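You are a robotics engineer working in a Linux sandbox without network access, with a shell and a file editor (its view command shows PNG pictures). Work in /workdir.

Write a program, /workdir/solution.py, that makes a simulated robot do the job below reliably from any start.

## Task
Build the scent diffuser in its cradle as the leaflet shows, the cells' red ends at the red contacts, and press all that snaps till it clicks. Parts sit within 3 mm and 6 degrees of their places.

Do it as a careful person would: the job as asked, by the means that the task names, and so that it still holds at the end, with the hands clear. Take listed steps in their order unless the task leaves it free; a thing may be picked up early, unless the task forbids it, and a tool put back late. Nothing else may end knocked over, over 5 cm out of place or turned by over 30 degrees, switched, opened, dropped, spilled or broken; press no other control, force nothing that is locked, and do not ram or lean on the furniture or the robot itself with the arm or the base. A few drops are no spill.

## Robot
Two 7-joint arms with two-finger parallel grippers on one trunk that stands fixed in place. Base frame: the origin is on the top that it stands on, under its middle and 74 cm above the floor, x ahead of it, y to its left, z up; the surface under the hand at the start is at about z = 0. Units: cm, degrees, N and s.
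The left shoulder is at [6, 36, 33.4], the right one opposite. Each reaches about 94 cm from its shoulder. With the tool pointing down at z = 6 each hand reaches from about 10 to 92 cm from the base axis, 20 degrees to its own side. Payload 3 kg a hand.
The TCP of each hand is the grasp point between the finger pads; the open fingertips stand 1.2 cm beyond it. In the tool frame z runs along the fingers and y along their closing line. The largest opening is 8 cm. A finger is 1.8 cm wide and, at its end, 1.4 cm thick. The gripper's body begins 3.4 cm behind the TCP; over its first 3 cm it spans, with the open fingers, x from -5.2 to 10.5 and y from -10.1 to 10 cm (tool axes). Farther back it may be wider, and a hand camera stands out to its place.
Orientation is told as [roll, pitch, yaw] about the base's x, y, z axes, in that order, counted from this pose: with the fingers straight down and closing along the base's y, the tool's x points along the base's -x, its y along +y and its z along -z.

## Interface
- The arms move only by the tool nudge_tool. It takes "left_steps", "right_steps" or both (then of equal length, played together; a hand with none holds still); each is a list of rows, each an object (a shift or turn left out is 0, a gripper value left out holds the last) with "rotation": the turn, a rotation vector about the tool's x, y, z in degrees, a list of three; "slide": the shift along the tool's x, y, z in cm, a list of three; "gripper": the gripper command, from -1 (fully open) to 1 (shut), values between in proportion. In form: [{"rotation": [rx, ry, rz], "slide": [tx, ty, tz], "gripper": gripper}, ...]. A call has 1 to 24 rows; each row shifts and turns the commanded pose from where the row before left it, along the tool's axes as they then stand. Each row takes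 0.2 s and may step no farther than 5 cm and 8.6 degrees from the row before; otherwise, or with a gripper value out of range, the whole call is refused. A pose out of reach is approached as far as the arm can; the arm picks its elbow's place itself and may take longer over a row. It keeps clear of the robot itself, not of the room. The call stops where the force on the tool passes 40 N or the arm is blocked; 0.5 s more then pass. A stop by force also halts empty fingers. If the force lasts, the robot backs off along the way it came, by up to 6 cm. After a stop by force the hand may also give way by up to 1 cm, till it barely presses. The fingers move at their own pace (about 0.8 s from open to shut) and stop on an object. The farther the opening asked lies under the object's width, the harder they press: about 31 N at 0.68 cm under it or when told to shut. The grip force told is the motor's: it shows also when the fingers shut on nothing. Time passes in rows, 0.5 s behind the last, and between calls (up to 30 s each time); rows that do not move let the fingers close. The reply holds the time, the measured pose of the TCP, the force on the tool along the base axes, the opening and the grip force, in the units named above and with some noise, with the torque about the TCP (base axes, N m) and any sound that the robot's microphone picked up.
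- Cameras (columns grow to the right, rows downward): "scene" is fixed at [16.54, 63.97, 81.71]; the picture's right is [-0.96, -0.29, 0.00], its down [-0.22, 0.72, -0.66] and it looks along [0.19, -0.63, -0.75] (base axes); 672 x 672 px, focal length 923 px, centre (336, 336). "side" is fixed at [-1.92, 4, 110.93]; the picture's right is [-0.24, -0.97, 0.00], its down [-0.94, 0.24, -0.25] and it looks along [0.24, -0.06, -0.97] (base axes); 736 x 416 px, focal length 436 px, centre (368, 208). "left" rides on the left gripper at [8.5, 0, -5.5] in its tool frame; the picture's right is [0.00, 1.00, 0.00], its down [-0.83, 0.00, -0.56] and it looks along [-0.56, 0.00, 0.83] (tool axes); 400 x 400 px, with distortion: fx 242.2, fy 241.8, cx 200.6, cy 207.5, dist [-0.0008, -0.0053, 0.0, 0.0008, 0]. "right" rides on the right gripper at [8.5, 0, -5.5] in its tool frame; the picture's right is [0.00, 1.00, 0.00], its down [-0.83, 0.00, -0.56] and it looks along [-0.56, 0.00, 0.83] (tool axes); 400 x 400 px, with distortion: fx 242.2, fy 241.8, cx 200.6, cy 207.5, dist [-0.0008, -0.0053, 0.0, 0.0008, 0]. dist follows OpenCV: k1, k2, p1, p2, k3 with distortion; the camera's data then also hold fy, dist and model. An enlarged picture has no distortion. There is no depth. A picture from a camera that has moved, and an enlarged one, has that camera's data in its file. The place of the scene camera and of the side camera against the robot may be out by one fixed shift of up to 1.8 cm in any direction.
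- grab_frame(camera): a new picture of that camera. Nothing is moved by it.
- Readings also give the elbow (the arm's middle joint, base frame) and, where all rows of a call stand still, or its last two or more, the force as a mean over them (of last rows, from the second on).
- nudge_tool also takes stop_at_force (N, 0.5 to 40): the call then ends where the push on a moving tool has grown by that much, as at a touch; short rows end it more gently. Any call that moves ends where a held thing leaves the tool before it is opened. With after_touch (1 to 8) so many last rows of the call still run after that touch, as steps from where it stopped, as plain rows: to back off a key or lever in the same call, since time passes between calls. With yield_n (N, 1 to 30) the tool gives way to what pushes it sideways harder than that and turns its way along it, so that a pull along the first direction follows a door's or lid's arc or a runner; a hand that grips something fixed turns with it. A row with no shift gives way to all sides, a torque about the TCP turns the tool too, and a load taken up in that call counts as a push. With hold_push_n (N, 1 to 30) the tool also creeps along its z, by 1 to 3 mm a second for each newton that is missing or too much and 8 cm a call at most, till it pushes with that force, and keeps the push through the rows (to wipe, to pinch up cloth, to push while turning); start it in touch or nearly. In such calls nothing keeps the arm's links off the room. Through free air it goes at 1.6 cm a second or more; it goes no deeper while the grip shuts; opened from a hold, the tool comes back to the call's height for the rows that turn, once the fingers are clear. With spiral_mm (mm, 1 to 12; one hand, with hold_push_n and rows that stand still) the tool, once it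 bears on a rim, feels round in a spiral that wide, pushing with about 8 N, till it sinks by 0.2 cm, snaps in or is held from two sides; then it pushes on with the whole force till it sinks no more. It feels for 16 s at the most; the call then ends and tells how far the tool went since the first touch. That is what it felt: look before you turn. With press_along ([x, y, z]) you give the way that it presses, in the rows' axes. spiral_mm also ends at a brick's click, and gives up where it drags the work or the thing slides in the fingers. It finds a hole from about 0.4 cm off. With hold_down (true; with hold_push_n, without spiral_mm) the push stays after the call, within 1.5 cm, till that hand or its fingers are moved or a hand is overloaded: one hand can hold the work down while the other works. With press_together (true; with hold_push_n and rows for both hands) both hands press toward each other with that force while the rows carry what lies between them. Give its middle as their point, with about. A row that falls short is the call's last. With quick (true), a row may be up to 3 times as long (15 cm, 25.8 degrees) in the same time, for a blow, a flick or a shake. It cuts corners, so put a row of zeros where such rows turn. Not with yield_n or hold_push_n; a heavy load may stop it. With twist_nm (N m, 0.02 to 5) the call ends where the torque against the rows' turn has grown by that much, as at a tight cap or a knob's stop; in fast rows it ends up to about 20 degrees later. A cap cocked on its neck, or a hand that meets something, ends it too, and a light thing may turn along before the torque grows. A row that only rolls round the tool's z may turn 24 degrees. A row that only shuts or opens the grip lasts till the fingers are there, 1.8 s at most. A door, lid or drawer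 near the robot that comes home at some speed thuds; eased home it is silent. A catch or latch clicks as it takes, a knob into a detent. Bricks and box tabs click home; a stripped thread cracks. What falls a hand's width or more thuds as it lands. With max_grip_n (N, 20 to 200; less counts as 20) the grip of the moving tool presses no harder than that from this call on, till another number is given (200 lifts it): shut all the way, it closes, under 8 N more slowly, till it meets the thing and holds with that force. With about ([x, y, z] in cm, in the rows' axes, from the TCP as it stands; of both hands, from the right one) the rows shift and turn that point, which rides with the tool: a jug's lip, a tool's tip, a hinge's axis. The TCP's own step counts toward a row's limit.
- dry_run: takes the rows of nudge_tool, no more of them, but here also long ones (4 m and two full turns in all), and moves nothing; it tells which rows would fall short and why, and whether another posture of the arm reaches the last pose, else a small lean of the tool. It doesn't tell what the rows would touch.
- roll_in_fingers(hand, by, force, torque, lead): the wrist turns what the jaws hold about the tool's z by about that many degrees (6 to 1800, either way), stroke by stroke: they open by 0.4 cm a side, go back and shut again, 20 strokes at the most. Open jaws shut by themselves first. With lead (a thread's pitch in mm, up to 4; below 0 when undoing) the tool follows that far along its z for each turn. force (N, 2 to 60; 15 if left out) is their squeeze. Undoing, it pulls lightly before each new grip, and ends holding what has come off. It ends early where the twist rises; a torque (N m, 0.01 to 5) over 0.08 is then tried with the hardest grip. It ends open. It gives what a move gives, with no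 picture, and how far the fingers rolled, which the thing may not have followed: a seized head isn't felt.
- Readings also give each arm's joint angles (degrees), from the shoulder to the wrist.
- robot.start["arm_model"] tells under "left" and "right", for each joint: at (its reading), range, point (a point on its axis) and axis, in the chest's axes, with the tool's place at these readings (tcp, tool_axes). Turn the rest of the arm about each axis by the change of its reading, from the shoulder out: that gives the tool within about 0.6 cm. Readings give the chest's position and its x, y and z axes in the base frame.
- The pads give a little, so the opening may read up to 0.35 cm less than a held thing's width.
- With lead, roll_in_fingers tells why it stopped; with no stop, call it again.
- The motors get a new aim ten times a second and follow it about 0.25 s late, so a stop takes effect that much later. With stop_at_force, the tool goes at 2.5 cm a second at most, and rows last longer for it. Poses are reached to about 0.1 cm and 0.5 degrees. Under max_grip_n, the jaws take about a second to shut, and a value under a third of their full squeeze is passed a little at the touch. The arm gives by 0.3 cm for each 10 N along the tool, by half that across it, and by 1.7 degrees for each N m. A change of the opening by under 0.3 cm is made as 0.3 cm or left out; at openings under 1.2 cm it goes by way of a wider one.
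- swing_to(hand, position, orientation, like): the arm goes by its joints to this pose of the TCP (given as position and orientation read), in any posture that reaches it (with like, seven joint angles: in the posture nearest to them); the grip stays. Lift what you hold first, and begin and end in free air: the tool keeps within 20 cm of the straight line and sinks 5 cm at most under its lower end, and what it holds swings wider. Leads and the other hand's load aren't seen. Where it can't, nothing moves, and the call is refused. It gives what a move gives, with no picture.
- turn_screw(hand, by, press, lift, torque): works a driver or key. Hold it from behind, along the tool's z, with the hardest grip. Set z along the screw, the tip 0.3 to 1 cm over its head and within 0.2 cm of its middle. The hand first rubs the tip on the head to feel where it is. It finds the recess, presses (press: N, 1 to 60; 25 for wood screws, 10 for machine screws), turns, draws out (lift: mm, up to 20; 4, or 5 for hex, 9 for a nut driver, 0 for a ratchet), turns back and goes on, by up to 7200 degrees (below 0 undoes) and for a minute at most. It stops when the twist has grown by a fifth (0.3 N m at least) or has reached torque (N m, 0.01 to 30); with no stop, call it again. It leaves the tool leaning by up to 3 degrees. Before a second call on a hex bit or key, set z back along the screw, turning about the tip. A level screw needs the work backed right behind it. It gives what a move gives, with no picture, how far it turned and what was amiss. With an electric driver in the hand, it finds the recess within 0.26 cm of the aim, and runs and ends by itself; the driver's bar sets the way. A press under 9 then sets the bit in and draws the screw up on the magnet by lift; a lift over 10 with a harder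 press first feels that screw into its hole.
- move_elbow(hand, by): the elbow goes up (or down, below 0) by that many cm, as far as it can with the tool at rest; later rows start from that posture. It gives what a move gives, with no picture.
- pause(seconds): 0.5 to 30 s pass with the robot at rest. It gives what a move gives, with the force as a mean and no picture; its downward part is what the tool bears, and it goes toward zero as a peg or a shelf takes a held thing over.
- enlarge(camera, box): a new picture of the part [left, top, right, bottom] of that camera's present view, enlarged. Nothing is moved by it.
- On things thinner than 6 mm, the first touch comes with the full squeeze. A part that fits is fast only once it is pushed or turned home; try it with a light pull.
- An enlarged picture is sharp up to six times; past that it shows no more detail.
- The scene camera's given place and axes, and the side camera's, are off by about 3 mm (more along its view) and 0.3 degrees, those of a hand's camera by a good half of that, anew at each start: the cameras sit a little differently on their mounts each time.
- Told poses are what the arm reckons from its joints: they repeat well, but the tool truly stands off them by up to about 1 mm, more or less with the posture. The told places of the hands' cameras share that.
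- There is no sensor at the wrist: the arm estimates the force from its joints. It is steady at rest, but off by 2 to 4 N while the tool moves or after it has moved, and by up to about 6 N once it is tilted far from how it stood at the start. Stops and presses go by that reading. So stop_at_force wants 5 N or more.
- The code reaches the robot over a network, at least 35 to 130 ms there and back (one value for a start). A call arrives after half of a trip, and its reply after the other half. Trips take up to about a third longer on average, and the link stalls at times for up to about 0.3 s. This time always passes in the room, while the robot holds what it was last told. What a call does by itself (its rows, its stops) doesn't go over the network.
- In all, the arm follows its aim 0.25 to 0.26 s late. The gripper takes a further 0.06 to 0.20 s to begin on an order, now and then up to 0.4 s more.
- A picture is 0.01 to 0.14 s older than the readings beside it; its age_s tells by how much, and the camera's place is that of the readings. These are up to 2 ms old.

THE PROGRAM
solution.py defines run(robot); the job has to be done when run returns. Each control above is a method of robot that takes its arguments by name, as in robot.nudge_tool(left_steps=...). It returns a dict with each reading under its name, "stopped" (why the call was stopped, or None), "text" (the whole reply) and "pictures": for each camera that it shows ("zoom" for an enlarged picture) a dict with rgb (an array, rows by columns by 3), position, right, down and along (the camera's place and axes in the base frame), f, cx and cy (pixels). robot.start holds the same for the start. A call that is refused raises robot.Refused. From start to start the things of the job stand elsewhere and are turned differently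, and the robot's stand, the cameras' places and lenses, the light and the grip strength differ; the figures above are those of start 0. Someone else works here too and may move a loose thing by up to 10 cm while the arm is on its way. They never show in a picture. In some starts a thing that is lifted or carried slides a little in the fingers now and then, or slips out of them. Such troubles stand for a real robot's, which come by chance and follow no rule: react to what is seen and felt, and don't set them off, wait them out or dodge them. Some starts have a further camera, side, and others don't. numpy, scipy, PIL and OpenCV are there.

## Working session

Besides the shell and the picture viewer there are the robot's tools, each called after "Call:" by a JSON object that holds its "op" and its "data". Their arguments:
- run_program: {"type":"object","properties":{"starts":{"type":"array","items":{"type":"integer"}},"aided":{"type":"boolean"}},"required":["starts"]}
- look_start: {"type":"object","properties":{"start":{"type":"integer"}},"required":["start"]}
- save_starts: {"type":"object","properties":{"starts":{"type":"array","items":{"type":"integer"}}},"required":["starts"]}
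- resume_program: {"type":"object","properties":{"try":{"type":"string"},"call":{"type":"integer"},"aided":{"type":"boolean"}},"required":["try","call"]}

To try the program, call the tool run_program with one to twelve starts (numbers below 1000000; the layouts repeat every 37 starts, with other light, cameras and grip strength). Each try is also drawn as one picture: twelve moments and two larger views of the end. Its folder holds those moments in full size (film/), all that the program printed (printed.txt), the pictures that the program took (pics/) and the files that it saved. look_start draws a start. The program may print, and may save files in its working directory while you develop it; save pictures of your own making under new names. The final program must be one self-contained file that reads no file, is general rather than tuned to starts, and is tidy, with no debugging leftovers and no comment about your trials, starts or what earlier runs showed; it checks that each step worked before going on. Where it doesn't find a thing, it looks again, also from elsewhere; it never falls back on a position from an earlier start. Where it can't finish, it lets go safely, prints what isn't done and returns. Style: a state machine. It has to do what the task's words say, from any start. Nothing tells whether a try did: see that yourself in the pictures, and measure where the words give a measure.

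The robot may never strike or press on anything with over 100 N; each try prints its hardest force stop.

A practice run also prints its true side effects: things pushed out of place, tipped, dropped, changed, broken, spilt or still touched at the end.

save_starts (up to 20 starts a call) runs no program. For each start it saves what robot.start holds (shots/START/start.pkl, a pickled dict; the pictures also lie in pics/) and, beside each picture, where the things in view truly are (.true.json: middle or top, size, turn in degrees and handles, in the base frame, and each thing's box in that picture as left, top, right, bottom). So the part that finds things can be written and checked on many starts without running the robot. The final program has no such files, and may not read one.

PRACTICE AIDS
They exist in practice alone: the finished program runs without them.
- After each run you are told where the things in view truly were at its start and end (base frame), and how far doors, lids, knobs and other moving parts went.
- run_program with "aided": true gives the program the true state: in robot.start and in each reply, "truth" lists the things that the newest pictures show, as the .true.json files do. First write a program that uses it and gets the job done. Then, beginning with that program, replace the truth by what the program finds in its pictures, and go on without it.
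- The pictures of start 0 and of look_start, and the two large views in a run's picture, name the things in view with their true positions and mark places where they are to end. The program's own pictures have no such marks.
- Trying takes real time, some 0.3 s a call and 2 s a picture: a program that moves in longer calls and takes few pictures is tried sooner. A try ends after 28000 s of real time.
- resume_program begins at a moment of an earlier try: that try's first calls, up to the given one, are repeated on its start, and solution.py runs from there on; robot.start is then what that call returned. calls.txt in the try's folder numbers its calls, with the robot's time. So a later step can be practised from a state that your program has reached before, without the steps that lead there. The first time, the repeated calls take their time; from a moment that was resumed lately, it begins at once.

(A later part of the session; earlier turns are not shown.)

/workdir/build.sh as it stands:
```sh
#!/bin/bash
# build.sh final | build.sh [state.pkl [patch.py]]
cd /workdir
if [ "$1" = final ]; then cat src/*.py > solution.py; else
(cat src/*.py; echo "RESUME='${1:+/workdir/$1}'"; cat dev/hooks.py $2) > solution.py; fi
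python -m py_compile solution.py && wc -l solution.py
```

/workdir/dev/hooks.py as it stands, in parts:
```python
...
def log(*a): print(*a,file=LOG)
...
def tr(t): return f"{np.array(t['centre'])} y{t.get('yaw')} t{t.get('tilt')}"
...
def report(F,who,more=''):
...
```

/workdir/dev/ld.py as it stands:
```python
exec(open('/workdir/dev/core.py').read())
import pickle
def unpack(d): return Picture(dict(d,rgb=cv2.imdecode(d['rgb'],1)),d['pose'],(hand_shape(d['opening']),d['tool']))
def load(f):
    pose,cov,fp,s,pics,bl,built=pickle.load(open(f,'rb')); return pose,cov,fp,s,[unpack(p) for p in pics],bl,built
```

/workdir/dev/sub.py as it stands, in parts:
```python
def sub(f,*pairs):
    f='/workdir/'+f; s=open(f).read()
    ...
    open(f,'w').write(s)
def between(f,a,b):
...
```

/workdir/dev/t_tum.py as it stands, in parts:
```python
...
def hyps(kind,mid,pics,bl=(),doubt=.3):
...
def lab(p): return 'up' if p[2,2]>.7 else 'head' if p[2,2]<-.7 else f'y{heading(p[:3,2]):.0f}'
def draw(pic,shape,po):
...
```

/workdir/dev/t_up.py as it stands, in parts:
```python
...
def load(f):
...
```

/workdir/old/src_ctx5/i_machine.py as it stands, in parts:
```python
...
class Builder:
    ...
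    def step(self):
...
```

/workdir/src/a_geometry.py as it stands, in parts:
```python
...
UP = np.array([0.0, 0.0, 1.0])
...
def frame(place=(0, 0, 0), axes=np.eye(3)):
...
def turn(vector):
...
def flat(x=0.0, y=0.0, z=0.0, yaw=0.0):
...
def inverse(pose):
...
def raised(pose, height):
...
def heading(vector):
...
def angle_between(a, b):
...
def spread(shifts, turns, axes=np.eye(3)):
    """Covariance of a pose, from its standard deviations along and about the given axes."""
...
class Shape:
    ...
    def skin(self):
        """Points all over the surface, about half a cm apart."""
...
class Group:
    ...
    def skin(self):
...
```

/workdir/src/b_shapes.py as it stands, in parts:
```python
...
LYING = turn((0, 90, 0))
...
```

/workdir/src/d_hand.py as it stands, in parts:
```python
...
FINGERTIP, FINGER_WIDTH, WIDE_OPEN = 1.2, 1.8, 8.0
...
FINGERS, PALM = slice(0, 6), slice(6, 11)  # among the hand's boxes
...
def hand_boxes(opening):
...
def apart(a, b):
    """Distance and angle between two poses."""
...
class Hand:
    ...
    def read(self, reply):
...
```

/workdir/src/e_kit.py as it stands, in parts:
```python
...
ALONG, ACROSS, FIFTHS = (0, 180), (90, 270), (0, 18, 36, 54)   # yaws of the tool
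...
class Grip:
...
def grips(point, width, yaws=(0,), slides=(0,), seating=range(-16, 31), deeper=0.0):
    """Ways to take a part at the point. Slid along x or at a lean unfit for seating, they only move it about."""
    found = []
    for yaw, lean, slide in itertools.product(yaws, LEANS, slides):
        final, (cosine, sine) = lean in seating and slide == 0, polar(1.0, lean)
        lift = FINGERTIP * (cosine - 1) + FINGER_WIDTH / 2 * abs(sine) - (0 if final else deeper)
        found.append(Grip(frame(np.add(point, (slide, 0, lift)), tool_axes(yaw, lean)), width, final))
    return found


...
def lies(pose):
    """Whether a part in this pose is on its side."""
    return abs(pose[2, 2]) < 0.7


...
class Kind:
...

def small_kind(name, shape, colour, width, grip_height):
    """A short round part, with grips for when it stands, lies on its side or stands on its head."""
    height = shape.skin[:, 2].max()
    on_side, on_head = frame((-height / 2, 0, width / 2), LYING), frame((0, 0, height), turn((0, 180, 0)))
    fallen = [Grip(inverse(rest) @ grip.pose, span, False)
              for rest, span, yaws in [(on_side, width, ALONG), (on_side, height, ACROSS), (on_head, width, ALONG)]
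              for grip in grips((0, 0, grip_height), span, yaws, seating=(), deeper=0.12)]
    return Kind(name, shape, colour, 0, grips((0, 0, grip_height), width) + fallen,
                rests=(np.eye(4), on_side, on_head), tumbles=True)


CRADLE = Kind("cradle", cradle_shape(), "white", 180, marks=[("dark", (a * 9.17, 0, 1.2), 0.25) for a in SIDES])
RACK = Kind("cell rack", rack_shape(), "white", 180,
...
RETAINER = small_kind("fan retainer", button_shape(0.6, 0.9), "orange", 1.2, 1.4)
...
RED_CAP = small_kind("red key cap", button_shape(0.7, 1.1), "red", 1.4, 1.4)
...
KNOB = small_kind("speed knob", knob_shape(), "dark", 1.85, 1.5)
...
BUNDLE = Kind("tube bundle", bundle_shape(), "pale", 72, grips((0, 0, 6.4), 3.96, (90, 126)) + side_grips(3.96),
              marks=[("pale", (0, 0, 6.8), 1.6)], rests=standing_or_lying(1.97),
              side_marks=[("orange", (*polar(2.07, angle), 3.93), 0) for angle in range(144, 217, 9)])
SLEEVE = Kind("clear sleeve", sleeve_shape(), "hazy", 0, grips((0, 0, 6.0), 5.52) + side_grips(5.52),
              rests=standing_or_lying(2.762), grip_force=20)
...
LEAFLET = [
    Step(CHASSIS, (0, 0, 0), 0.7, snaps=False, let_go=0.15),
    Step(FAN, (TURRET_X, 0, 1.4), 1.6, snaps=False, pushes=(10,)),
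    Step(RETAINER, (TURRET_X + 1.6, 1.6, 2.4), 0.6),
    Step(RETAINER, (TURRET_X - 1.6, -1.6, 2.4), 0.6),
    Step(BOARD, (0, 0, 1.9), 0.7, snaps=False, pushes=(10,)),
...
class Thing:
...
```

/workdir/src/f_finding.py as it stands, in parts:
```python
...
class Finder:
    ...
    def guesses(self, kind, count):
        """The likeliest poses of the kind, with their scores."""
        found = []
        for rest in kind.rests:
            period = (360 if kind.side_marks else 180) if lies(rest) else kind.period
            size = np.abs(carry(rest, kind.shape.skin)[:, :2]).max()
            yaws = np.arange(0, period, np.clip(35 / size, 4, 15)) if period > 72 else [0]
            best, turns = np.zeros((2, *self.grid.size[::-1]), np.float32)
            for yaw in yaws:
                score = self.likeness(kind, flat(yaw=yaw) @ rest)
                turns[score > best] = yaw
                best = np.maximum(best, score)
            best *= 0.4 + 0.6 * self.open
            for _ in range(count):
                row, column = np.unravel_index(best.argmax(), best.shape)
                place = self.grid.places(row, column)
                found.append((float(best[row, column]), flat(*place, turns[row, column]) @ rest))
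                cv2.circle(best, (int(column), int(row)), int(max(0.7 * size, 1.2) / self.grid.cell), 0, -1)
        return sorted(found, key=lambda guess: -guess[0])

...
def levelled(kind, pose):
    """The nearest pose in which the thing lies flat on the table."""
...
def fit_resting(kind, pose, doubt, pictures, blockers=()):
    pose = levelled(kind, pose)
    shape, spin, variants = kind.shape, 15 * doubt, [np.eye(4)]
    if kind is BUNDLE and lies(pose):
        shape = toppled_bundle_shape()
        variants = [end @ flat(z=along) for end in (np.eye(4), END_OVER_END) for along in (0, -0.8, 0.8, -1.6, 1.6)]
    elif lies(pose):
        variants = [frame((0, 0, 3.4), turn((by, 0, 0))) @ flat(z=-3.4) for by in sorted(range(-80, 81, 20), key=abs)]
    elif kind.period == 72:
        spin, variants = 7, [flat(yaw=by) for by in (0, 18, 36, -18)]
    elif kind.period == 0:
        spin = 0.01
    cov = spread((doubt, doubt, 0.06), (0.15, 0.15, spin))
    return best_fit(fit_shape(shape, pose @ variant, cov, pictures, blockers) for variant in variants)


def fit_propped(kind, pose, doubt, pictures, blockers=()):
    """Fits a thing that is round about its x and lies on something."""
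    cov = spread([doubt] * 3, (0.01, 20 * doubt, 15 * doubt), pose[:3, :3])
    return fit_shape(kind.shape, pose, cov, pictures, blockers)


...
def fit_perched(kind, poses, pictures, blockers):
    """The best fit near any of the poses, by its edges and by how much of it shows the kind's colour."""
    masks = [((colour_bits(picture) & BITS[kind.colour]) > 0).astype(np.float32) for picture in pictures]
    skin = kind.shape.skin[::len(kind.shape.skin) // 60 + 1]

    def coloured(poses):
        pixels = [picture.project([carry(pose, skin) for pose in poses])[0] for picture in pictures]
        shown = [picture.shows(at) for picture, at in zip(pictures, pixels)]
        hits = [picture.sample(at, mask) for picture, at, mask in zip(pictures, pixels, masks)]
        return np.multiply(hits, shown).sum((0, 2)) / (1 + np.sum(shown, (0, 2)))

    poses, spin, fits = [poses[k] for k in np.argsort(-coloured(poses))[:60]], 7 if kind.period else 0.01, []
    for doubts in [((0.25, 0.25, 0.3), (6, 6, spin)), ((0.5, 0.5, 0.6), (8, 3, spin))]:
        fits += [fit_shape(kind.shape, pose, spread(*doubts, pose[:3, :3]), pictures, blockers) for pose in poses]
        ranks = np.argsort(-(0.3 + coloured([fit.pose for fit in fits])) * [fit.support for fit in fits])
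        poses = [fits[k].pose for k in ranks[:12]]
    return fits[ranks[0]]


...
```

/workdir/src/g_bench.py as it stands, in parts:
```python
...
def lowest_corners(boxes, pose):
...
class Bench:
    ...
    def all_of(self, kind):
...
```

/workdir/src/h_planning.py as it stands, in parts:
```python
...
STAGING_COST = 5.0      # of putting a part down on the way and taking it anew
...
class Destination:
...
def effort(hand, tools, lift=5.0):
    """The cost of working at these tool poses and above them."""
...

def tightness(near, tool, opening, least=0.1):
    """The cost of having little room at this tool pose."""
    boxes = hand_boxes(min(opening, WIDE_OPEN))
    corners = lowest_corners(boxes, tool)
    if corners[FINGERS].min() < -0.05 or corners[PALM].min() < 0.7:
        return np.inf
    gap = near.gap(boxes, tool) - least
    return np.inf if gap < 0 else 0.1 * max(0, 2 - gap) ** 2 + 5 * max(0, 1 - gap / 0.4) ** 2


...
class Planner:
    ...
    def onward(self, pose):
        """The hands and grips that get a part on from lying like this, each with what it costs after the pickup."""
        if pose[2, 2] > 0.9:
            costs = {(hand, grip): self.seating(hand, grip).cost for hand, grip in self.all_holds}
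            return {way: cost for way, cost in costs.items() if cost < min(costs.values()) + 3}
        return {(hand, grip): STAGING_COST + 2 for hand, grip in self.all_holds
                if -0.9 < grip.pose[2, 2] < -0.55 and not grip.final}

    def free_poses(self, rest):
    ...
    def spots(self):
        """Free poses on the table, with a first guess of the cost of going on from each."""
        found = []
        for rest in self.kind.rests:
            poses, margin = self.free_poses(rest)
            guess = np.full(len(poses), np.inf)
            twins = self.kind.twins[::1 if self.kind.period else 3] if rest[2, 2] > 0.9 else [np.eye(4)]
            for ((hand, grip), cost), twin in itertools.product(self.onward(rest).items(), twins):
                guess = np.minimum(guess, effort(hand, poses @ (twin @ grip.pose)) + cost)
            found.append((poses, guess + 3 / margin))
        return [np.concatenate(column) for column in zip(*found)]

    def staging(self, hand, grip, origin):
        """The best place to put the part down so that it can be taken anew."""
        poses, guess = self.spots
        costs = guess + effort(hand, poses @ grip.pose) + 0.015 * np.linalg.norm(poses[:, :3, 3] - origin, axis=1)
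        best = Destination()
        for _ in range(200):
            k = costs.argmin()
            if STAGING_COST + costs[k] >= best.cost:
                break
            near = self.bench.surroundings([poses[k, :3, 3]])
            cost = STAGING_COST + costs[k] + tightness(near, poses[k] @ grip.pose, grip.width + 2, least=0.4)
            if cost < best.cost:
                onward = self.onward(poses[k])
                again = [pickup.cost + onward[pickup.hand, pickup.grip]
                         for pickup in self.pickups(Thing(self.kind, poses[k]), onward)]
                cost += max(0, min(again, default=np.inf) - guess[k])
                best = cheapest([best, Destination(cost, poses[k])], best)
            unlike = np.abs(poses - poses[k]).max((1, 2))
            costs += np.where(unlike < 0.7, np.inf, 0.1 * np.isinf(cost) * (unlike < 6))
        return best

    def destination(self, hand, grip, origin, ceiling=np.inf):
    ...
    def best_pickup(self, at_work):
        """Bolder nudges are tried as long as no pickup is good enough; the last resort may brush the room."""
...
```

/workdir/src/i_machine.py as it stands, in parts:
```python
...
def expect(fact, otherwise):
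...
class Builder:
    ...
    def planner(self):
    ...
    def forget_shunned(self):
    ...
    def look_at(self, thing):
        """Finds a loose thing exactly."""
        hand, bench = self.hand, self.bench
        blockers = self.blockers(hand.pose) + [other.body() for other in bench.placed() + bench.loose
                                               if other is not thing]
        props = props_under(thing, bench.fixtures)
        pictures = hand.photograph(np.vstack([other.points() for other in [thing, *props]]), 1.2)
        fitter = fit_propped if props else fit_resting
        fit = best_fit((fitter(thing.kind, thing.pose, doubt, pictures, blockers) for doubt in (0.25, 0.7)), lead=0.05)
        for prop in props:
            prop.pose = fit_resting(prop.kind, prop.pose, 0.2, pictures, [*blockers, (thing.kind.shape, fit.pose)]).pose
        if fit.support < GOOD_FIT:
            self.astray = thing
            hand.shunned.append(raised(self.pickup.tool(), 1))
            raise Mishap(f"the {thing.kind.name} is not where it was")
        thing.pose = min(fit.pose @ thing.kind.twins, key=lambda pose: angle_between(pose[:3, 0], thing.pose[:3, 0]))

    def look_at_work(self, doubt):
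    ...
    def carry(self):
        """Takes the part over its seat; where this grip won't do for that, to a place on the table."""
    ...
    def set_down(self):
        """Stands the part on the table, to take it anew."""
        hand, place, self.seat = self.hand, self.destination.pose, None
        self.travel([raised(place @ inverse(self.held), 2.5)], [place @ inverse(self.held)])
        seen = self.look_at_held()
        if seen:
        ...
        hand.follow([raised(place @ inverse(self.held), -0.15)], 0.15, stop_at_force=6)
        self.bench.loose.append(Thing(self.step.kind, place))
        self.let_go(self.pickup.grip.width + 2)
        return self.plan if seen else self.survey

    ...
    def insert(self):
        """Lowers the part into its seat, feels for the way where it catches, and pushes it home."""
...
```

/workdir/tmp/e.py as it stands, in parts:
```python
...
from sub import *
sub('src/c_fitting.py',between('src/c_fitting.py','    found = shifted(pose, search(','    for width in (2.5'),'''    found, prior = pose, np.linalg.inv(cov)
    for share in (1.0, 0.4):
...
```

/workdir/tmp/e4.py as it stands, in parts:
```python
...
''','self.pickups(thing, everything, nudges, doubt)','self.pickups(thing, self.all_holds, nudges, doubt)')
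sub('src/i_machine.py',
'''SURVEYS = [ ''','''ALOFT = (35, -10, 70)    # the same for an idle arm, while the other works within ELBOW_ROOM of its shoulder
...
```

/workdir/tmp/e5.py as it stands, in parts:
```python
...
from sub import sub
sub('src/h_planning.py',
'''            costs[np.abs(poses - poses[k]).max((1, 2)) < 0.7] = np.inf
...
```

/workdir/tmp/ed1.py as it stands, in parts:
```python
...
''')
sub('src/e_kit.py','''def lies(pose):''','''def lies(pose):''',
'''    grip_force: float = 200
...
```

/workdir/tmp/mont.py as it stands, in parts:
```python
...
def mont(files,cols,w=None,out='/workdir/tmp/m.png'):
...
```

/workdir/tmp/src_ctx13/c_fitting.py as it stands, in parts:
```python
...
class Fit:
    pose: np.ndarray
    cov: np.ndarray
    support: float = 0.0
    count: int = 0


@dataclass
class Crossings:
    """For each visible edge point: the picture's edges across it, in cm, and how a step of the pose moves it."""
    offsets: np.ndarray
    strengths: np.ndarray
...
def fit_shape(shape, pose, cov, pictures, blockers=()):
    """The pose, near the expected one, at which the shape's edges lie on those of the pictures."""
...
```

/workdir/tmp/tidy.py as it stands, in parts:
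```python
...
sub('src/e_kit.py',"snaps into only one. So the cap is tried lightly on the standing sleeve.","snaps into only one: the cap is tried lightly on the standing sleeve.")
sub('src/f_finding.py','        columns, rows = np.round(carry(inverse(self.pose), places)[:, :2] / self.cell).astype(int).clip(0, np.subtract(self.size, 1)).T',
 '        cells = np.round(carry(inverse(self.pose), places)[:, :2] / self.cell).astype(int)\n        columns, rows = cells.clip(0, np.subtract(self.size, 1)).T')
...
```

```bash
cd /workdir && cat > tmp/ed2.py <<'EOF'
import sys; sys.path.insert(0,'/workdir/dev')
from sub import sub,between
E='src/e_kit.py'
sub(E,between(E,'def small_kind','CRADLE = Kind'),'''def small_kind(name, shape, colour, width, grip_height):
    """A short round part. Fallen over, it is taken toward the fingertips' corner that is lowest when it is tipped up."""
    height = shape.skin[:, 2].max()
    on_side, on_head = frame((-height / 2, 0, width / 2), LYING), frame((0, 0, height), turn((0, 180, 0)))
    fallen = [Grip(inverse(rest) @ flat(*np.clip(-3 * grip.pose[:2, 2], -0.45, 0.45)) @ grip.pose, span, False)
              for rest, span, yaws in [(on_side, width, ALONG), (on_side, height, ACROSS), (on_head, width, ALONG)]
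              for grip in grips((0, 0, grip_height - 0.1), span, yaws)]
    return Kind(name, shape, colour, 0, grips((0, 0, grip_height), width) + fallen,
                rests=(np.eye(4), on_side, on_head), tumbles=True)


''')
sub('src/c_fitting.py','''    count: int = 0

''','''    count: int = 0

    def evidence(self):
        """For comparing poses that show different edges: each counts for the fit where it is seen, else against it."""
        return self.count * (self.support - 0.3)

''')
F='src/f_finding.py'
sub(F,'''        for rest in kind.rests:
            period''','''        for rest in kind.rests[:1] if kind.tumbles else kind.rests:
            period''',
'''        variants = [frame((0, 0, 3.4), turn((by, 0, 0))) @ flat(z=-3.4) for by in sorted(range(-80, 81, 20), key=abs)]
''','''        middle = flat(z=kind.height / 2)
        variants = [middle @ frame(axes=turn((by, 0, 0))) @ inverse(middle) for by in sorted(range(-80, 81, 20), key=abs)]
''',
'''def fit_propped(''','''def whichever_way_up(kind, fit, cov, pictures, blockers):
    """The fit of a small part, or a clearly better one in another rest at the same place."""
    place = *carry(fit.pose, kind.height / 2 * UP)[:2], carry(fit.pose, kind.shape.skin)[:, 2].min()
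    poses = [flat(*place, yaw) @ rest for rest in kind.rests for yaw in range(0, 360, 20 if lies(rest) else 360)]
    other = max((fit_shape(kind.shape, pose, cov, pictures, blockers) for pose in poses), key=Fit.evidence)
    return other if other.evidence() > fit.evidence() + 4 else fit


def fit_propped(''',
'''    return fits[ranks[0]]
''','''    best = fits[ranks[0]]
    return whichever_way_up(kind, best, spread([0.3] * 3, [8] * 3), pictures, blockers) if kind.tumbles else best
''')
sub(F,'''    place = *carry(fit.pose, kind.height / 2 * UP)[:2], carry(fit.pose, kind.shape.skin)[:, 2].min()
''','''    floor = carry(fit.pose, kind.shape.skin)[:, 2].min()
    place = *carry(fit.pose, kind.height / 2 * UP)[:2], floor if floor > 0.25 else 0
''')
M='src/i_machine.py'
sub(M,'''        for prop in props:
            prop.pose''','''        if thing.kind.tumbles:
            fit = whichever_way_up(thing.kind, fit, spread((0.3, 0.3, 0.06), (0.15, 0.15, 8)), pictures, blockers)
        for prop in props:
            prop.pose''',
'''        thing.pose = min(fit.pose @ thing.kind.twins, key=lambda pose: angle_between(pose[:3, 0], thing.pose[:3, 0]))
''','''        forward = -UP if lies(fit.pose) else thing.pose[:3, 0]
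        thing.pose = min(fit.pose @ thing.kind.twins, key=lambda pose: angle_between(pose[:3, 0], forward))
''',
'''        self.bench.loose.append(Thing(self.step.kind, place))
''','''        self.bench.loose.append(Thing(kind, levelled(kind, place) if kind.tumbles else place))
''',
'''        hand, place, self.seat = self.hand, self.destination.pose, None
''','''        hand, kind, place, self.seat = self.hand, self.step.kind, self.destination.pose, None
''')
H='src/h_planning.py'
sub(H,'''def tightness(near, tool, opening, least=0.1):
    """The cost of having little room at this tool pose."""
    boxes = hand_boxes(min(opening, WIDE_OPEN))
    corners = lowest_corners(boxes, tool)
    if corners[FINGERS].min() < -0.05 or corners[PALM].min() < 0.7:
        return np.inf
''','''def clears_table(boxes, tool):
    corners = lowest_corners(boxes, tool)
    return corners[FINGERS].min() > -0.05 and corners[PALM].min() > 0.7


@cache
def landing(kind, grip, on_side):
    """The pose in which a part held so is let go to stand or lie; tilted, if a small part can't be got there else."""
    boxes, steepest = hand_boxes(grip.width), kind.tumbles * (20 if on_side else 30)
    for tilt in sorted(range(-steepest, steepest + 1, 5), key=abs):
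        pose = frame(axes=turn((0, tilt, 0))) @ kind.rests[on_side]
        pose = raised(pose, -carry(pose, kind.shape.skin)[:, 2].min()) if tilt else pose
        fall = max(0, 0.1 - lowest_corners(boxes, pose @ grip.pose)[FINGERS].min())
        tool = raised(pose, fall) @ grip.pose
        if fall < 0.45 and tool[2, 2] < -0.55 and clears_table(boxes, tool):
            return raised(pose, fall)
    return None


def tightness(near, tool, opening, least=0.1):
    """The cost of having little room at this tool pose."""
    boxes = hand_boxes(min(opening, WIDE_OPEN))
    if not clears_table(boxes, tool):
        return np.inf
''',
'''        return {(hand, grip): STAGING_COST + 2 for hand, grip in self.all_holds
                if -0.9 < grip.pose[2, 2] < -0.55 and not grip.final}
''','''        return {(hand, grip): STAGING_COST + 2 for hand, grip in self.all_holds
                if all(landing(self.kind, grip, on_side) is not None for on_side in (False, True))}
''',
'''        for rest in self.kind.rests:
            poses, margin''','''        for rest in self.kind.rests[:2]:
            poses, margin''',
'''        return [np.concatenate(column) for column in zip(*found)]
''','''        return found
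''',
'''        """Free poses on the table, with a first guess of the cost of going on from each."""''',
'''        """For standing and for lying: free poses on the table, with a first guess of the cost of going on from each."""''',
'''        poses, guess = self.spots
        costs = guess + effort(hand, poses @ grip.pose) + 0.015 * np.linalg.norm(poses[:, :3, 3] - origin, axis=1)
        best = Destination()
''','''        ways_down = [(poses, guess, poses @ inverse(rest) @ landing(self.kind, grip, lies(rest)))
                     for rest, (poses, guess) in zip(self.kind.rests, self.spots)
                     if landing(self.kind, grip, lies(rest)) is not None]
        best = Destination()
        if not ways_down:
            return best
        resting, guess, poses = (np.concatenate(column) for column in zip(*ways_down))
        costs = guess + effort(hand, poses @ grip.pose) + 0.015 * np.linalg.norm(poses[:, :3, 3] - origin, axis=1)
''',
'''                onward = self.onward(poses[k])
''','''                onward = self.onward(resting[k])
''','''Thing(self.kind, poses[k]), onward)]''','''Thing(self.kind, resting[k]), onward)]''')
sub(E,"    return abs(pose[2, 2]) < 0.7\n","    return bool(abs(pose[2, 2]) < 0.7)\n")
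EOF
python tmp/ed2.py && ./build.sh && cd dev && cat t_plan.py | head -40 && python - <<'EOF'
from ld import *
np.set_printoptions(precision=2,suppress=True)
def lean(T): return round(np.degrees(np.arctan2(T[2,0],-T[2,2])))
for kind in (RETAINER,RED_CAP,KNOB):
    print(kind.name)
    for k,g in enumerate(kind.grips[12:]):
        rest=kind.rests[1 if k<48 else 2]; T=rest@g.pose; L=landing(kind,g,k>=48)
        if L is not None and clears_table(hand_boxes(g.width),T): print('  ','side' if k<48 else 'head',lean(T),'->',lean(L@g.pose),'axis',round(angle_between(L[:3,2],UP)),'fall',carry(L,kind.shape.skin)[:,2].min().round(2),'P',carry(inverse(g.pose),kind.height/2*UP)[::2],end=';')
    print()
for kind in [s.kind for s in LEAFLET]:
    bad=[(k,lean(g.pose)) for k,g in enumerate(kind.grips) if not kind.tumbles and (g.pose[2,2]<-.55 and clears_table(hand_boxes(g.width),g.pose))!=(landing(kind,g,False) is not None and np.allclose(landing(kind,g,False),np.eye(4)))]
    if bad: print(kind.name,bad)
for kind in (SLEEVE,BUNDLE): print([(k,lean(g.pose)) for k,g in enumerate(kind.grips) if all(landing(kind,g,s) is not None for s in (False,True))])
EOF
```

```text
2463 solution.py
from t_room import *
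import os
LAST={}
for f in sorted(glob.glob('/workdir/runs/*/found0.pkl')):
    s=int(f.split('_start')[1].split('/')[0])
    if os.path.exists(f.replace('found0','survey')) and len(pickle.load(open(f,'rb')))==19: LAST[s%37]=s
def sim(s,make=bench_of):
    b=make(s); at=None; out=[]; t0=time.time(); B=Builder.__new__(Builder); B.bench,B.hands,B.patience=b,HANDS,60
    for n,main in enumerate(LEAFLET):
        txt=''; odd=False; B.todo=LEAFLET[n:]
        for k in range(11):
            step,early=B.soon_shut_in() or (TRIAL if main.kind is SLEEVE and b.sleeve_needs_trial() else main,None)
            p=Planner(b,HANDS,step,early).best_pickup(at)
            if early: txt+='EARLY-'+step.kind.name.split()[-1]+'-'; odd=True
            if p is None: txt+='NONE'+str(b.all_of(step.kind)[0].pose[:2,3].round()); odd=True; b.loose.remove(b.all_of(main.kind)[0]); d=Destination(0,np.eye(4),True); break
            brush=not np.isfinite(tightness(b.surroundings([p.thing.pose[:3,3]],p.thing),p.tool(),p.opening()))
            at=p.hand; b.loose.remove(p.thing); d=Planner(b,HANDS,step,early).destination(p.hand,p.grip,p.thing.pose[:3,3]); lean=angle_between(p.tool()[:3,2],-UP)
            txt+=('T' if step is TRIAL else '')+f'{p.hand.side[0]}{p.cost:.0f}'+(f'/{lean:.0f}d' if lean>3 else '')+(f'n{p.nudge.aside},{p.nudge.skew},{p.nudge.lift}' if p.nudge.cost() else '')+('BRUSH'+str(p.thing.pose[:2,3].round()))*brush+(f'>{d.cost:.0f}' if d.seat else f'~,')
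            odd|=p.cost>6 or brush or d.seat and d.cost>6
            if d.seat and step is TRIAL: b.loose.append(p.thing); b.note_trial(.11*len(b.sleeve_trials)); txt+=','; continue
            if d.seat: break
            b.loose.append(Thing(step.kind,d.pose))
        else: txt+='LOOP'; odd=True; d=Destination(0,np.eye(4),True); b.loose.remove(b.all_of(main.kind)[0])
        b.built.append(Thing(main.kind,flat(*main.seat)@d.pose))
        if odd: out.append(main.kind.name.split()[-1][:4]+':'+txt)
    return f'{s} ({b.work[0,3]:.0f},{b.work[1,3]:.0f}) {time.time()-t0:.0f}s '+' '.join(out)
if __name__=='__main__':
    from multiprocessing import Pool
    cv2.setNumThreads(1); print(len(LAST),[k for k in range(37) if k not in LAST])
    with Pool(2) as P:
        for r in P.imap(sim,[int(a) for a in sys.argv[1:]] or [LAST[k] for k in sorted(LAST)],1): print(r,flush=True)
fan retainer
   side 38 -> -27 axis 25 fall 0.09 P [-0.26  1.06];   side 46 -> -24 axis 20 fall 0.18 P [-0.39  1.01];   side -27 -> 48 axis 15 fall 0.29 P [0.04 1.08];   side -22 -> 48 axis 20 fall 0.2 P [-0.06  1.05];   side -16 -> 49 axis 25 fall 0.12 P [-0.18  0.99];   side -8 -> 52 axis 30 fall 0.09 P [-0.3   0.86];   head 46 -> -24 axis 110 fall 0.08 P [-0.5   1.11];   head -27 -> 48 axis 105 fall 0.18 P [0.11 1.21];   head -22 -> 48 axis 110 fall 0.1 P [-0.01  1.19];
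red key cap
   side 38 -> -27 axis 25 fall 0.0 P [-0.2   0.99];   side 46 -> -24 axis 20 fall 0.08 P [-0.32  0.94];   side -27 -> 48 axis 15 fall 0.2 P [-0.    0.99];   side -22 -> 48 axis 20 fall 0.1 P [-0.1   0.96];   side -16 -> 49 axis 25 fall 0.03 P [-0.21  0.89];   side -8 -> 52 axis 30 fall 0.0 P [-0.31  0.76];   head 46 -> -24 axis 110 fall 0.0 P [-0.43  1.04];   head -27 -> 48 axis 105 fall 0.09 P [0.07 1.12];   head -22 -> 48 axis 110 fall 0.0 P [-0.04  1.1 ];
speed knob
   side 38 -> -27 axis 25 fall 0.0 P [-0.12  0.89];   side 46 -> -24 axis 20 fall 0.0 P [-0.23  0.85];   side -27 -> 48 axis 15 fall 0.0 P [-0.06  0.88];   side -22 -> 48 axis 20 fall 0.0 P [-0.15  0.84];   side -16 -> 49 axis 25 fall 0.0 P [-0.25  0.77];   side -8 -> 52 axis 30 fall 0.0 P [-0.33  0.64];   head 46 -> -24 axis 110 fall 0.0 P [-0.36  0.97];   head -27 -> 53 axis 100 fall 0.0 P [0.02 1.03];   head -22 -> 53 axis 105 fall 0.0 P [-0.08  1.  ];   head -16 -> 54 axis 110 fall 0.0 P [-0.2   0.94];
[(12, -44), (13, -36)]
[(24, -44), (25, -36)]
```

```bash
cd /workdir && cat > dev/p_tum.py <<'EOF'
def patch(b):
    rng=np.random.default_rng(int(abs(b.hands[0].pose[:3,3].sum())*1000)); S=dict(phase='A',jobs=None,cur=None,n=0); real=whichever_way_up; grasp0=b.grasp; set0=b.set_down
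    level=lambda t:0 if t.pose[2,2]>.7 else 2 if t.pose[2,2]<-.7 else 1
    def truth(t):
        ts=G.get('truth',{}).get(t.kind.name,[]); return tr(min(ts,key=lambda x:np.linalg.norm(x['centre']-t.pose[:3,3]))) if ts else '?'
    def whichever(kind,fit,*a):
        if S['phase']=='A': return fit
        F=real(kind,fit,*a); log(f'    WAY {kind.name} was {fit.evidence():.0f} z{fit.pose[2,2]:.1f} now {F.evidence():.0f} z{F.pose[2,2]:.1f} y{heading(F.pose[:3,2]):.0f}',truth(Thing(kind,F.pose)))
        if F is not fit: report(F,'way')
        return F
    globals()['whichever_way_up']=whichever
    def set_down():
        r=set0(); S['cur']=b.bench.loose[-1]; return r
    def plan():
        B=b.bench; b.patience=60; S['n']+=1
        if S['n']>70: return b.finish
        if S['jobs'] is None: S['jobs']=[t.kind for t in B.loose if t.kind.tumbles]; S['done']=[]
        t=S['cur']
        if t is not None and t not in B.loose: t=S['cur']=min(B.all_of(t.kind),key=lambda o:apart(o.pose,t.pose)[0])
        if t is not None and S['phase']=='A' and level(t)<=S['goal']: S['done'].append(t); log('  !! SCRAMBLED',t.kind.name,truth(t)); t=None
        if t is None:
            if not S['jobs']:
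                if S['phase']=='C': return b.finish
                for o in B.loose:
                    if o.kind.tumbles: o.pose=flat(*carry(o.pose,o.kind.height/2*UP)[:2])
                S.update(phase='C',jobs=None,cur=None); return b.survey
            kind=S['jobs'].pop(0); t=S['cur']=next(o for o in B.all_of(kind) if all(apart(o.pose,d.pose)[0]>1.5 for d in S['done'])); b.forget_shunned()
            if S['phase']=='A': t.pose=t.pose@kind.rests[2]; S['goal']=int(rng.random()<.5)
        b.step,b.early=next(s for s in LEAFLET if s.kind is t.kind),t
        b.pickup=b.planner().best_pickup(b.hand); expect(b.pickup,'no pickup'); return b.approach
    def grasp():
        t=b.pickup.thing
        if S['phase']=='C' and level(t)==0: log('  !! RIGHTED',t.kind.name,truth(t)); S['done'].append(t); S['cur']=None; return b.plan
        return grasp0()
    b.plan,b.grasp,b.set_down=plan,grasp,set_down
EOF
./build.sh "" dev/patch_none.py 2>/dev/null; ./build.sh "" dev/p_tum.py && cd dev && timeout 550 python t_plan.py 1002 1004 131 135 112 153
```

```text
2463 solution.py
2498 solution.py
37 []
1002 (30,-46) 32s hatc:r7/30dn-2,8,0>2
1004 (29,-36) 27s 
131 (30,-36) 19s chas:EARLY-fan-r3/46d~,l1>2
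135 (30,4) 25s 
112 (30,-46) 29s cap:r6/30dn-2,0,0>2
153 (30,-36) 23s 
```

Call:
{"op": "run_program", "data": {"starts": [2012,2018], "aided": true}}

```text
start 2012: the program ran to its end; ended at 754 s after 561 calls; force stops 0; side effects: none; picture: runs/051_start2012/film.png
truly, at the start (base frame, cm): diffuser chassis middle [18.6, 20.3, 1.6], turned -75.0 degrees; small fan middle [43.6, -20.5, 0.5], turned 100.0 degrees; circuit board middle [50.4, -1.0, 1.4], turned 29.0 degrees; filter pad middle [58.0, -38.4, 0.5], turned -151.0 degrees; scented tube bundle middle [40.0, -38.6, 3.4], turned 90.0 degrees; fan retainer middle [44.8, 1.2, 0.5], turned 61.0 degrees; fan retainer middle [35.9, 29.2, 0.5], turned -88.0 degrees; battery cell middle [39.8, 1.7, 0.7], turned -74.0 degrees; battery cell middle [49.1, 15.7, 0.7], turned -177.0 degrees; diffuser cover middle [32.5, -28.5, 1.7], turned -95.0 degrees; battery hatch middle [36.8, 15.6, 0.8], turned 6.0 degrees; speed knob middle [30.3, 17.5, 0.8], turned 104.0 degrees; green key cap middle [38.9, -32.7, 0.6], turned -141.0 degrees; red key cap middle [22.7, -0.6, 0.6], turned -171.0 degrees; turret cup middle [19.7, -30.7, 1.7], turned -172.0 degrees; clear sleeve middle [51.5, -29.3, 2.8], turned 166.0 degrees
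truly, at the end (base frame, cm): diffuser chassis middle [18.6, 20.3, 1.6], turned -75.0 degrees; small fan middle [43.6, -20.5, 0.5], turned 100.0 degrees; circuit board middle [50.4, -1.0, 1.4], turned 29.0 degrees; filter pad middle [58.0, -38.4, 0.5], turned -151.0 degrees; scented tube bundle middle [40.0, -38.6, 3.4], turned 90.0 degrees; battery cell middle [39.8, 1.7, 0.7], turned -74.0 degrees; battery cell middle [49.1, 15.7, 0.7], turned -177.0 degrees; diffuser cover middle [32.5, -28.5, 1.7], turned -95.0 degrees; battery hatch middle [36.8, 15.6, 0.8], turned 6.0 degrees; speed knob middle [42.5, 33.2, 0.8], turned 158.0 degrees; green key cap middle [38.5, -15.4, 0.6], turned -178.0 degrees; red key cap middle [52.4, -54.1, 0.6], turned 53.0 degrees; turret cup middle [19.7, -30.7, 1.7], turned -172.0 degrees; clear sleeve middle [51.5, -29.3, 2.8], turned 166.0 degrees; vent cap middle [28.9, -47.1, 1.0], turned -67.0 degrees
Not done: chassis, fan, fan retainer, fan retainer, circuit board, cell, cell, cover, battery hatch, red key cap, green key cap, speed knob, filter pad, turret cup, tube bundle, clear sleeve, vent cap

start 2018: the program ran to its end; ended at 849 s after 616 calls; force stops 0; side effects: none; picture: runs/051_start2018/film.png
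truly, at the start (base frame, cm): diffuser chassis middle [25.8, -19.2, 1.6], turned 172.0 degrees; small fan middle [19.4, -35.8, 0.5], turned 75.0 degrees; circuit board middle [29.9, -5.6, 1.4], turned 74.0 degrees; filter pad middle [28.8, -72.5, 0.5], turned 53.0 degrees; scented tube bundle middle [39.9, -68.6, 3.4], turned 111.0 degrees; fan retainer middle [44.6, -11.7, 0.5], turned -161.0 degrees; fan retainer middle [17.1, -11.1, 0.5], turned -17.0 degrees; battery cell middle [43.8, -21.4, 0.9], turned 20.0 degrees; battery cell middle [49.0, -22.1, 1.0], turned -100.0 degrees; diffuser cover middle [18.2, -60.7, 1.7], turned 93.0 degrees; battery hatch middle [53.0, -7.6, 0.8], turned 44.0 degrees; speed knob middle [48.4, -14.0, 0.8], turned 55.0 degrees; green key cap middle [46.5, -8.4, 0.6], turned -39.0 degrees; red key cap middle [39.4, -26.2, 0.6], turned -76.0 degrees; turret cup middle [37.9, -57.6, 1.7], turned 128.0 degrees; clear sleeve middle [50.2, -76.2, 2.8], turned -169.0 degrees
truly, at the end (base frame, cm): diffuser chassis middle [25.8, -19.2, 1.6], turned 172.0 degrees; small fan middle [19.4, -35.8, 0.5], turned 75.0 degrees; circuit board middle [29.9, -5.6, 1.4], turned 74.0 degrees; filter pad middle [28.8, -72.5, 0.5], turned 53.0 degrees; scented tube bundle middle [39.9, -68.6, 3.4], turned 111.0 degrees; fan retainer middle [48.9, 3.6, 0.5], turned -123.0 degrees; fan retainer middle [55.9, 7.0, 0.5], turned -6.0 degrees; battery cell middle [43.8, -21.4, 0.9], turned 20.0 degrees; battery cell middle [49.0, -22.1, 1.0], turned -100.0 degrees; diffuser cover middle [18.2, -60.7, 1.7], turned 93.0 degrees; battery hatch middle [53.0, -7.6, 0.8], turned 44.0 degrees; speed knob middle [42.2, -10.2, 0.8], turned -25.0 degrees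; green key cap middle [45.4, -3.7, 0.6], turned 127.0 degrees; red key cap middle [14.2, -84.1, 0.6], turned -51.0 degrees; turret cup middle [37.9, -57.6, 1.7], turned 128.0 degrees; clear sleeve middle [50.2, -76.2, 2.8], turned -169.0 degrees
Not done: chassis, fan, fan retainer, fan retainer, circuit board, cell, cell, cover, battery hatch, red key cap, green key cap, speed knob, filter pad, turret cup, tube bundle, clear sleeve, vent cap
```

```bash
cd /workdir && for s in 2012 2018; do echo "## $s"; grep -E "!!|WAY|plan |found|END" runs/051_start$s/log.txt | sed 's/  */ /g; s/ final.*//; s/at \[.*\] yaw/yaw/' | cut -c1-150 | awk '/SCRAMBLED|CRASH/||/!!/{print; next} /found/{f++} f>1{print}' | head -60; done
```

```text
## 2012
 !! SCRAMBLED fan retainer [48.7 29.8 0.6] y12.0 t90
 !! SCRAMBLED fan retainer [38.1 27.4 0.6] y131.0 t90
 !! approach: the green key cap is not where it was call 160 t 229 (array([42.21, -8.15, 5.52]), 8.01, [22.4, 34.1, 19.7, 116.1, -22.4, 71.0, -2.4])
 found 1/1 in 0s cap(43,-9)0.21
 found 16/16 in 45s hatch(37,16)0.60 cap(23,-1)0.44 knob(30,18)0.42 cover(33,-28)0.41 cell(49,16)0.40 retainer(49,30)0.38 retainer(38,27)0.38 bundle(4
 !! SCRAMBLED green key cap [42.7 -9. 0.7] y149.0 t90
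 plan cap right cost 0.5 yaw -180 lean 22
 !! SCRAMBLED red key cap [ 42.1 -57.5 0.7] y129.0 t90
 plan knob left cost 1.4 yaw -45 lean 46
 !! SCRAMBLED speed knob [46.3 22.9 0.9] y169.0 t90
 found 17/17 in 46s hatch(37,16)0.61 cover(33,-28)0.41 retainer(49,30)0.41 cell(49,16)0.37 retainer(38,27)0.37 bundle(40,-38)0.36 pad(58,-38)0.36 cap(
 plan retainer left cost 0.1 yaw -75 lean 0
 WAY fan retainer was 18 z1.0 now 61 z0.0 y-78 [48.7 29.8 0.6] y12.0 t90
 plan retainer left cost 0.9 yaw -78 lean 38
 WAY fan retainer was 50 z0.0 now 50 z0.0 y-78 [48.7 29.8 0.6] y12.0 t90
 plan retainer left cost 0.0 yaw -60 lean 0
 WAY fan retainer was 62 z1.0 now 62 z1.0 y29 [55.9 33.5 0.5] y107.0 t0
 !! RIGHTED fan retainer [55.9 33.5 0.5] y107.0 t0
 plan retainer left cost 0.4 yaw -150 lean 0
 WAY fan retainer was 8 z1.0 now 64 z-0.0 y41 [38.1 27.4 0.6] y131.0 t90
 plan retainer left cost 1.1 yaw 41 lean 38
 WAY fan retainer was 52 z0.0 now 52 z0.0 y41 [38.1 27.4 0.6] y131.0 t90
 plan retainer left cost 0.0 yaw -80 lean 0
 WAY fan retainer was 69 z1.0 now 69 z1.0 y25 [52.4 26.6 0.5] y-48.0 t0
 !! RIGHTED fan retainer [52.4 26.6 0.5] y-48.0 t0
 plan cap right cost 0.1 yaw 60 lean 0
 WAY red key cap was -6 z1.0 now 55 z0.0 y40 [ 42.1 -57.5 0.7] y129.0 t90
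 plan cap right cost 0.9 yaw 40 lean 38
 WAY red key cap was 58 z-0.0 now 58 z-0.0 y39 [ 42.1 -57.5 0.7] y129.0 t90
 plan cap right cost 0.0 yaw 40 lean 0
 WAY red key cap was 67 z1.0 now 67 z1.0 y-93 [ 52.4 -54.1 0.6] y53.0 t0
 !! RIGHTED red key cap [ 52.4 -54.1 0.6] y53.0 t0
 plan knob left cost 0.1 yaw -75 lean 0
 WAY speed knob was -3 z1.0 now 53 z0.0 y79 [46.3 22.9 0.9] y169.0 t90
 plan knob left cost 0.3 yaw -101 lean 16
 WAY speed knob was 59 z-0.0 now 59 z-0.0 y80 [46.3 22.9 0.9] y169.0 t90
 plan knob left cost 0.3 yaw -40 lean 0
 WAY speed knob was 50 z1.0 now 50 z1.0 y-105 [42.5 33.2 0.8] y158.0 t0
 !! RIGHTED speed knob [42.5 33.2 0.8] y158.0 t0
 plan cap left cost 0.0 yaw -75 lean 0
 WAY green key cap was -7 z1.0 now 57 z0.0 y-120 [42.7 -9. 0.7] y149.0 t90
 plan cap left cost 1.0 yaw -120 lean 38
 WAY green key cap was 53 z-0.0 now 53 z-0.0 y-120 [42.7 -9. 0.7] y149.0 t90
 plan cap left cost 0.0 yaw -85 lean 0
 WAY green key cap was 78 z1.0 now 78 z1.0 y105 [ 38.5 -15.4 0.6] y-178.0 t0
 !! RIGHTED green key cap [ 38.5 -15.4 0.6] y-178.0 t0
END todo 17 call 561 t 754 real 765
## 2018
 !! SCRAMBLED fan retainer [45.1 3.7 0.6] y161.0 t86
 !! SCRAMBLED fan retainer [55.9 6.9 0.5] y-19.0 t180
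 !! approach: the green key cap is not where it was call 185 t 242 (array([41.96, -3.99, 5.56]), 8.01, [10.2, 23.9, 25.3, 142.8, -22.3, 10.7, -25.4])
 found 1/1 in 0s cap(43,-1)0.20
 found 16/16 in 45s hatch(53,-8)0.61 retainer(45,4)0.50 cap(39,-26)0.49 retainer(56,7)0.49 cap(49,-41)0.47 knob(48,-14)0.43 fan(19,-36)0.41 cover(18,-
 !! SCRAMBLED green key cap [43.3 -1.4 0.7] y177.0 t90
 plan cap right cost 1.5 yaw 15 lean 46
 !! grasp: the fingers didn't get round the part call 271 t 346 (array([ 39.83, -26.13, 5.83]), 7.96, [-16.6, 29.7, 31.0, 130.6, -13.6, 71.2, 12.6])
 plan cap right cost 3.5 yaw -225 lean 22
 plan cap right cost 0.2 yaw -0 lean 16
 !! SCRAMBLED red key cap [ 14.2 -84.1 0.6] y-51.0 t180
 plan knob right cost 1.3 yaw -225 lean 46
 !! SCRAMBLED speed knob [38.2 -7.2 0.9] y31.0 t88
 found 17/17 in 44s hatch(53,-8)0.61 retainer(56,7)0.50 retainer(45,4)0.49 cap(49,-41)0.46 fan(19,-36)0.40 cover(18,-61)0.38 cap(14,-84)0.34 cup(38,-5
 plan retainer left cost 0.0 yaw -60 lean 8
 WAY fan retainer was 50 z1.0 now 67 z-1.0 y66 [55.9 6.9 0.5] y-19.0 t180
 plan retainer left cost 1.3 yaw -120 lean 46
 WAY fan retainer was 48 z-1.0 now 48 z-1.0 y-119 [55.9 6.9 0.5] y-19.0 t180
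 plan retainer left cost 1.0 yaw -80 lean 38
 WAY fan retainer was 49 z-0.0 now 49 z-0.0 y-80 [56. 7.1 0.6] y10.0 t90
 plan retainer left cost 0.0 yaw -65 lean 8
 WAY fan retainer was 65 z1.0 now 65 z1.0 y157 [55.9 7. 0.5] y-6.0 t0
 !! RIGHTED fan retainer [55.9 7. 0.5] y-6.0 t0
 plan retainer left cost 0.0 yaw -90 lean 8
 WAY fan retainer was -9 z1.0 now 28 z0.0 y-118 [45.1 3.7 0.6] y161.0 t86
 plan retainer left cost 0.9 yaw -118 lean 38
 WAY fan retainer was 18 z0.0 now 18 z0.0 y-120 [45.1 3.7 0.6] y161.0 t86
 plan retainer left cost 0.0 yaw -85 lean 8
 WAY fan retainer was 67 z1.0 now 67 z1.0 y-162 [48.9 3.6 0.5] y-123.0 t0
 !! RIGHTED fan retainer [48.9 3.6 0.5] y-123.0 t0
 plan cap right cost 0.0 yaw -60 lean 0
 WAY red key cap was 52 z1.0 now 52 z1.0 y174 [ 14.2 -84.1 0.6] y-51.0 t180
 !! RIGHTED red key cap [ 14.2 -84.1 0.6] y-51.0 t180
 plan knob right cost 0.1 yaw 30 lean 0
 WAY speed knob was -12 z1.0 now 46 z0.0 y-59 [38.2 -7.2 0.9] y31.0 t88
 plan knob right cost 0.3 yaw -239 lean 16
 WAY speed knob was 51 z0.0 now 51 z0.0 y-60 [38.2 -7.2 0.9] y31.0 t88
 plan knob right cost 0.1 yaw 70 lean 0
 WAY speed knob was 46 z1.0 now 46 z1.0 y-12 [ 42.2 -10.2 0.8] y-25.0 t0
 !! RIGHTED speed knob [ 42.2 -10.2 0.8] y-25.0 t0
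 plan cap right cost 0.0 yaw 90 lean 0
 WAY green key cap was 14 z1.0 now 55 z0.0 y86 [43.3 -1.4 0.7] y177.0 t90
 plan cap right cost 0.9 yaw 86 lean 38
 WAY green key cap was 52 z-0.0 now 52 z-0.0 y87 [43.3 -1.4 0.7] y177.0 t90
 plan cap right cost 0.0 yaw -260 lean 0
 WAY green key cap was 61 z1.0 now 61 z1.0 y13 [45.4 -3.7 0.6] y127.0 t0
 !! RIGHTED green key cap [45.4 -3.7 0.6] y127.0 t0
END todo 17 call 616 t 849 real 845
```

```bash
cd /workdir/dev && grep -B1 "WAY red\|WAY fan retainer was -9\|WAY fan retainer was 18 z0\|WAY fan retainer was 50 z1" ../runs/051_start2018/log.txt | grep approach_at | awk '{print $1}' > ../tmp/l.txt; cat > t_tum3.py <<'EOF'
from t_tum import *
ims=[]
for t in open('../tmp/l.txt').read().split():
    pose,cov,fp,s,pics,bl,built=load(f'/workdir/runs/051_start2018/f{t}.pkl'); kind=RETAINER if 'ret' in t else RED_CAP
    F=hyps(kind,carry(fp,kind.height/2*UP),pics,[pics[0].hand]); F.sort(key=lambda f:-f.evidence()); print(t,[(lab(f.pose),round(f.evidence()),round(f.support,2),f.count) for f in F[:3]])
    ims+=[np.clip(pics[0].rgb[:,:,::-1]*1.5,0,255).astype(np.uint8),draw(pics[0],kind.shape,F[0].pose)]
mont(ims,4,330)
EOF
python t_tum3.py
```

```text
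026_retainer_approach_at [('head', 67, 0.81, 131), ('up', 50, 0.7, 126), ('y123', 23, 0.48, 127)]
035_retainer_approach_at [('y-118', 28, 0.5, 139), ('y-118', 28, 0.5, 139), ('y62', 18, 0.45, 117)]
037_retainer_approach_at [('y-120', 18, 0.45, 121), ('y-120', 18, 0.45, 121), ('y-120', 18, 0.45, 121)]
041_cap_approach_at [('head', 52, 0.65, 148), ('up', 52, 0.64, 153), ('y-65', 19, 0.42, 152)]
```

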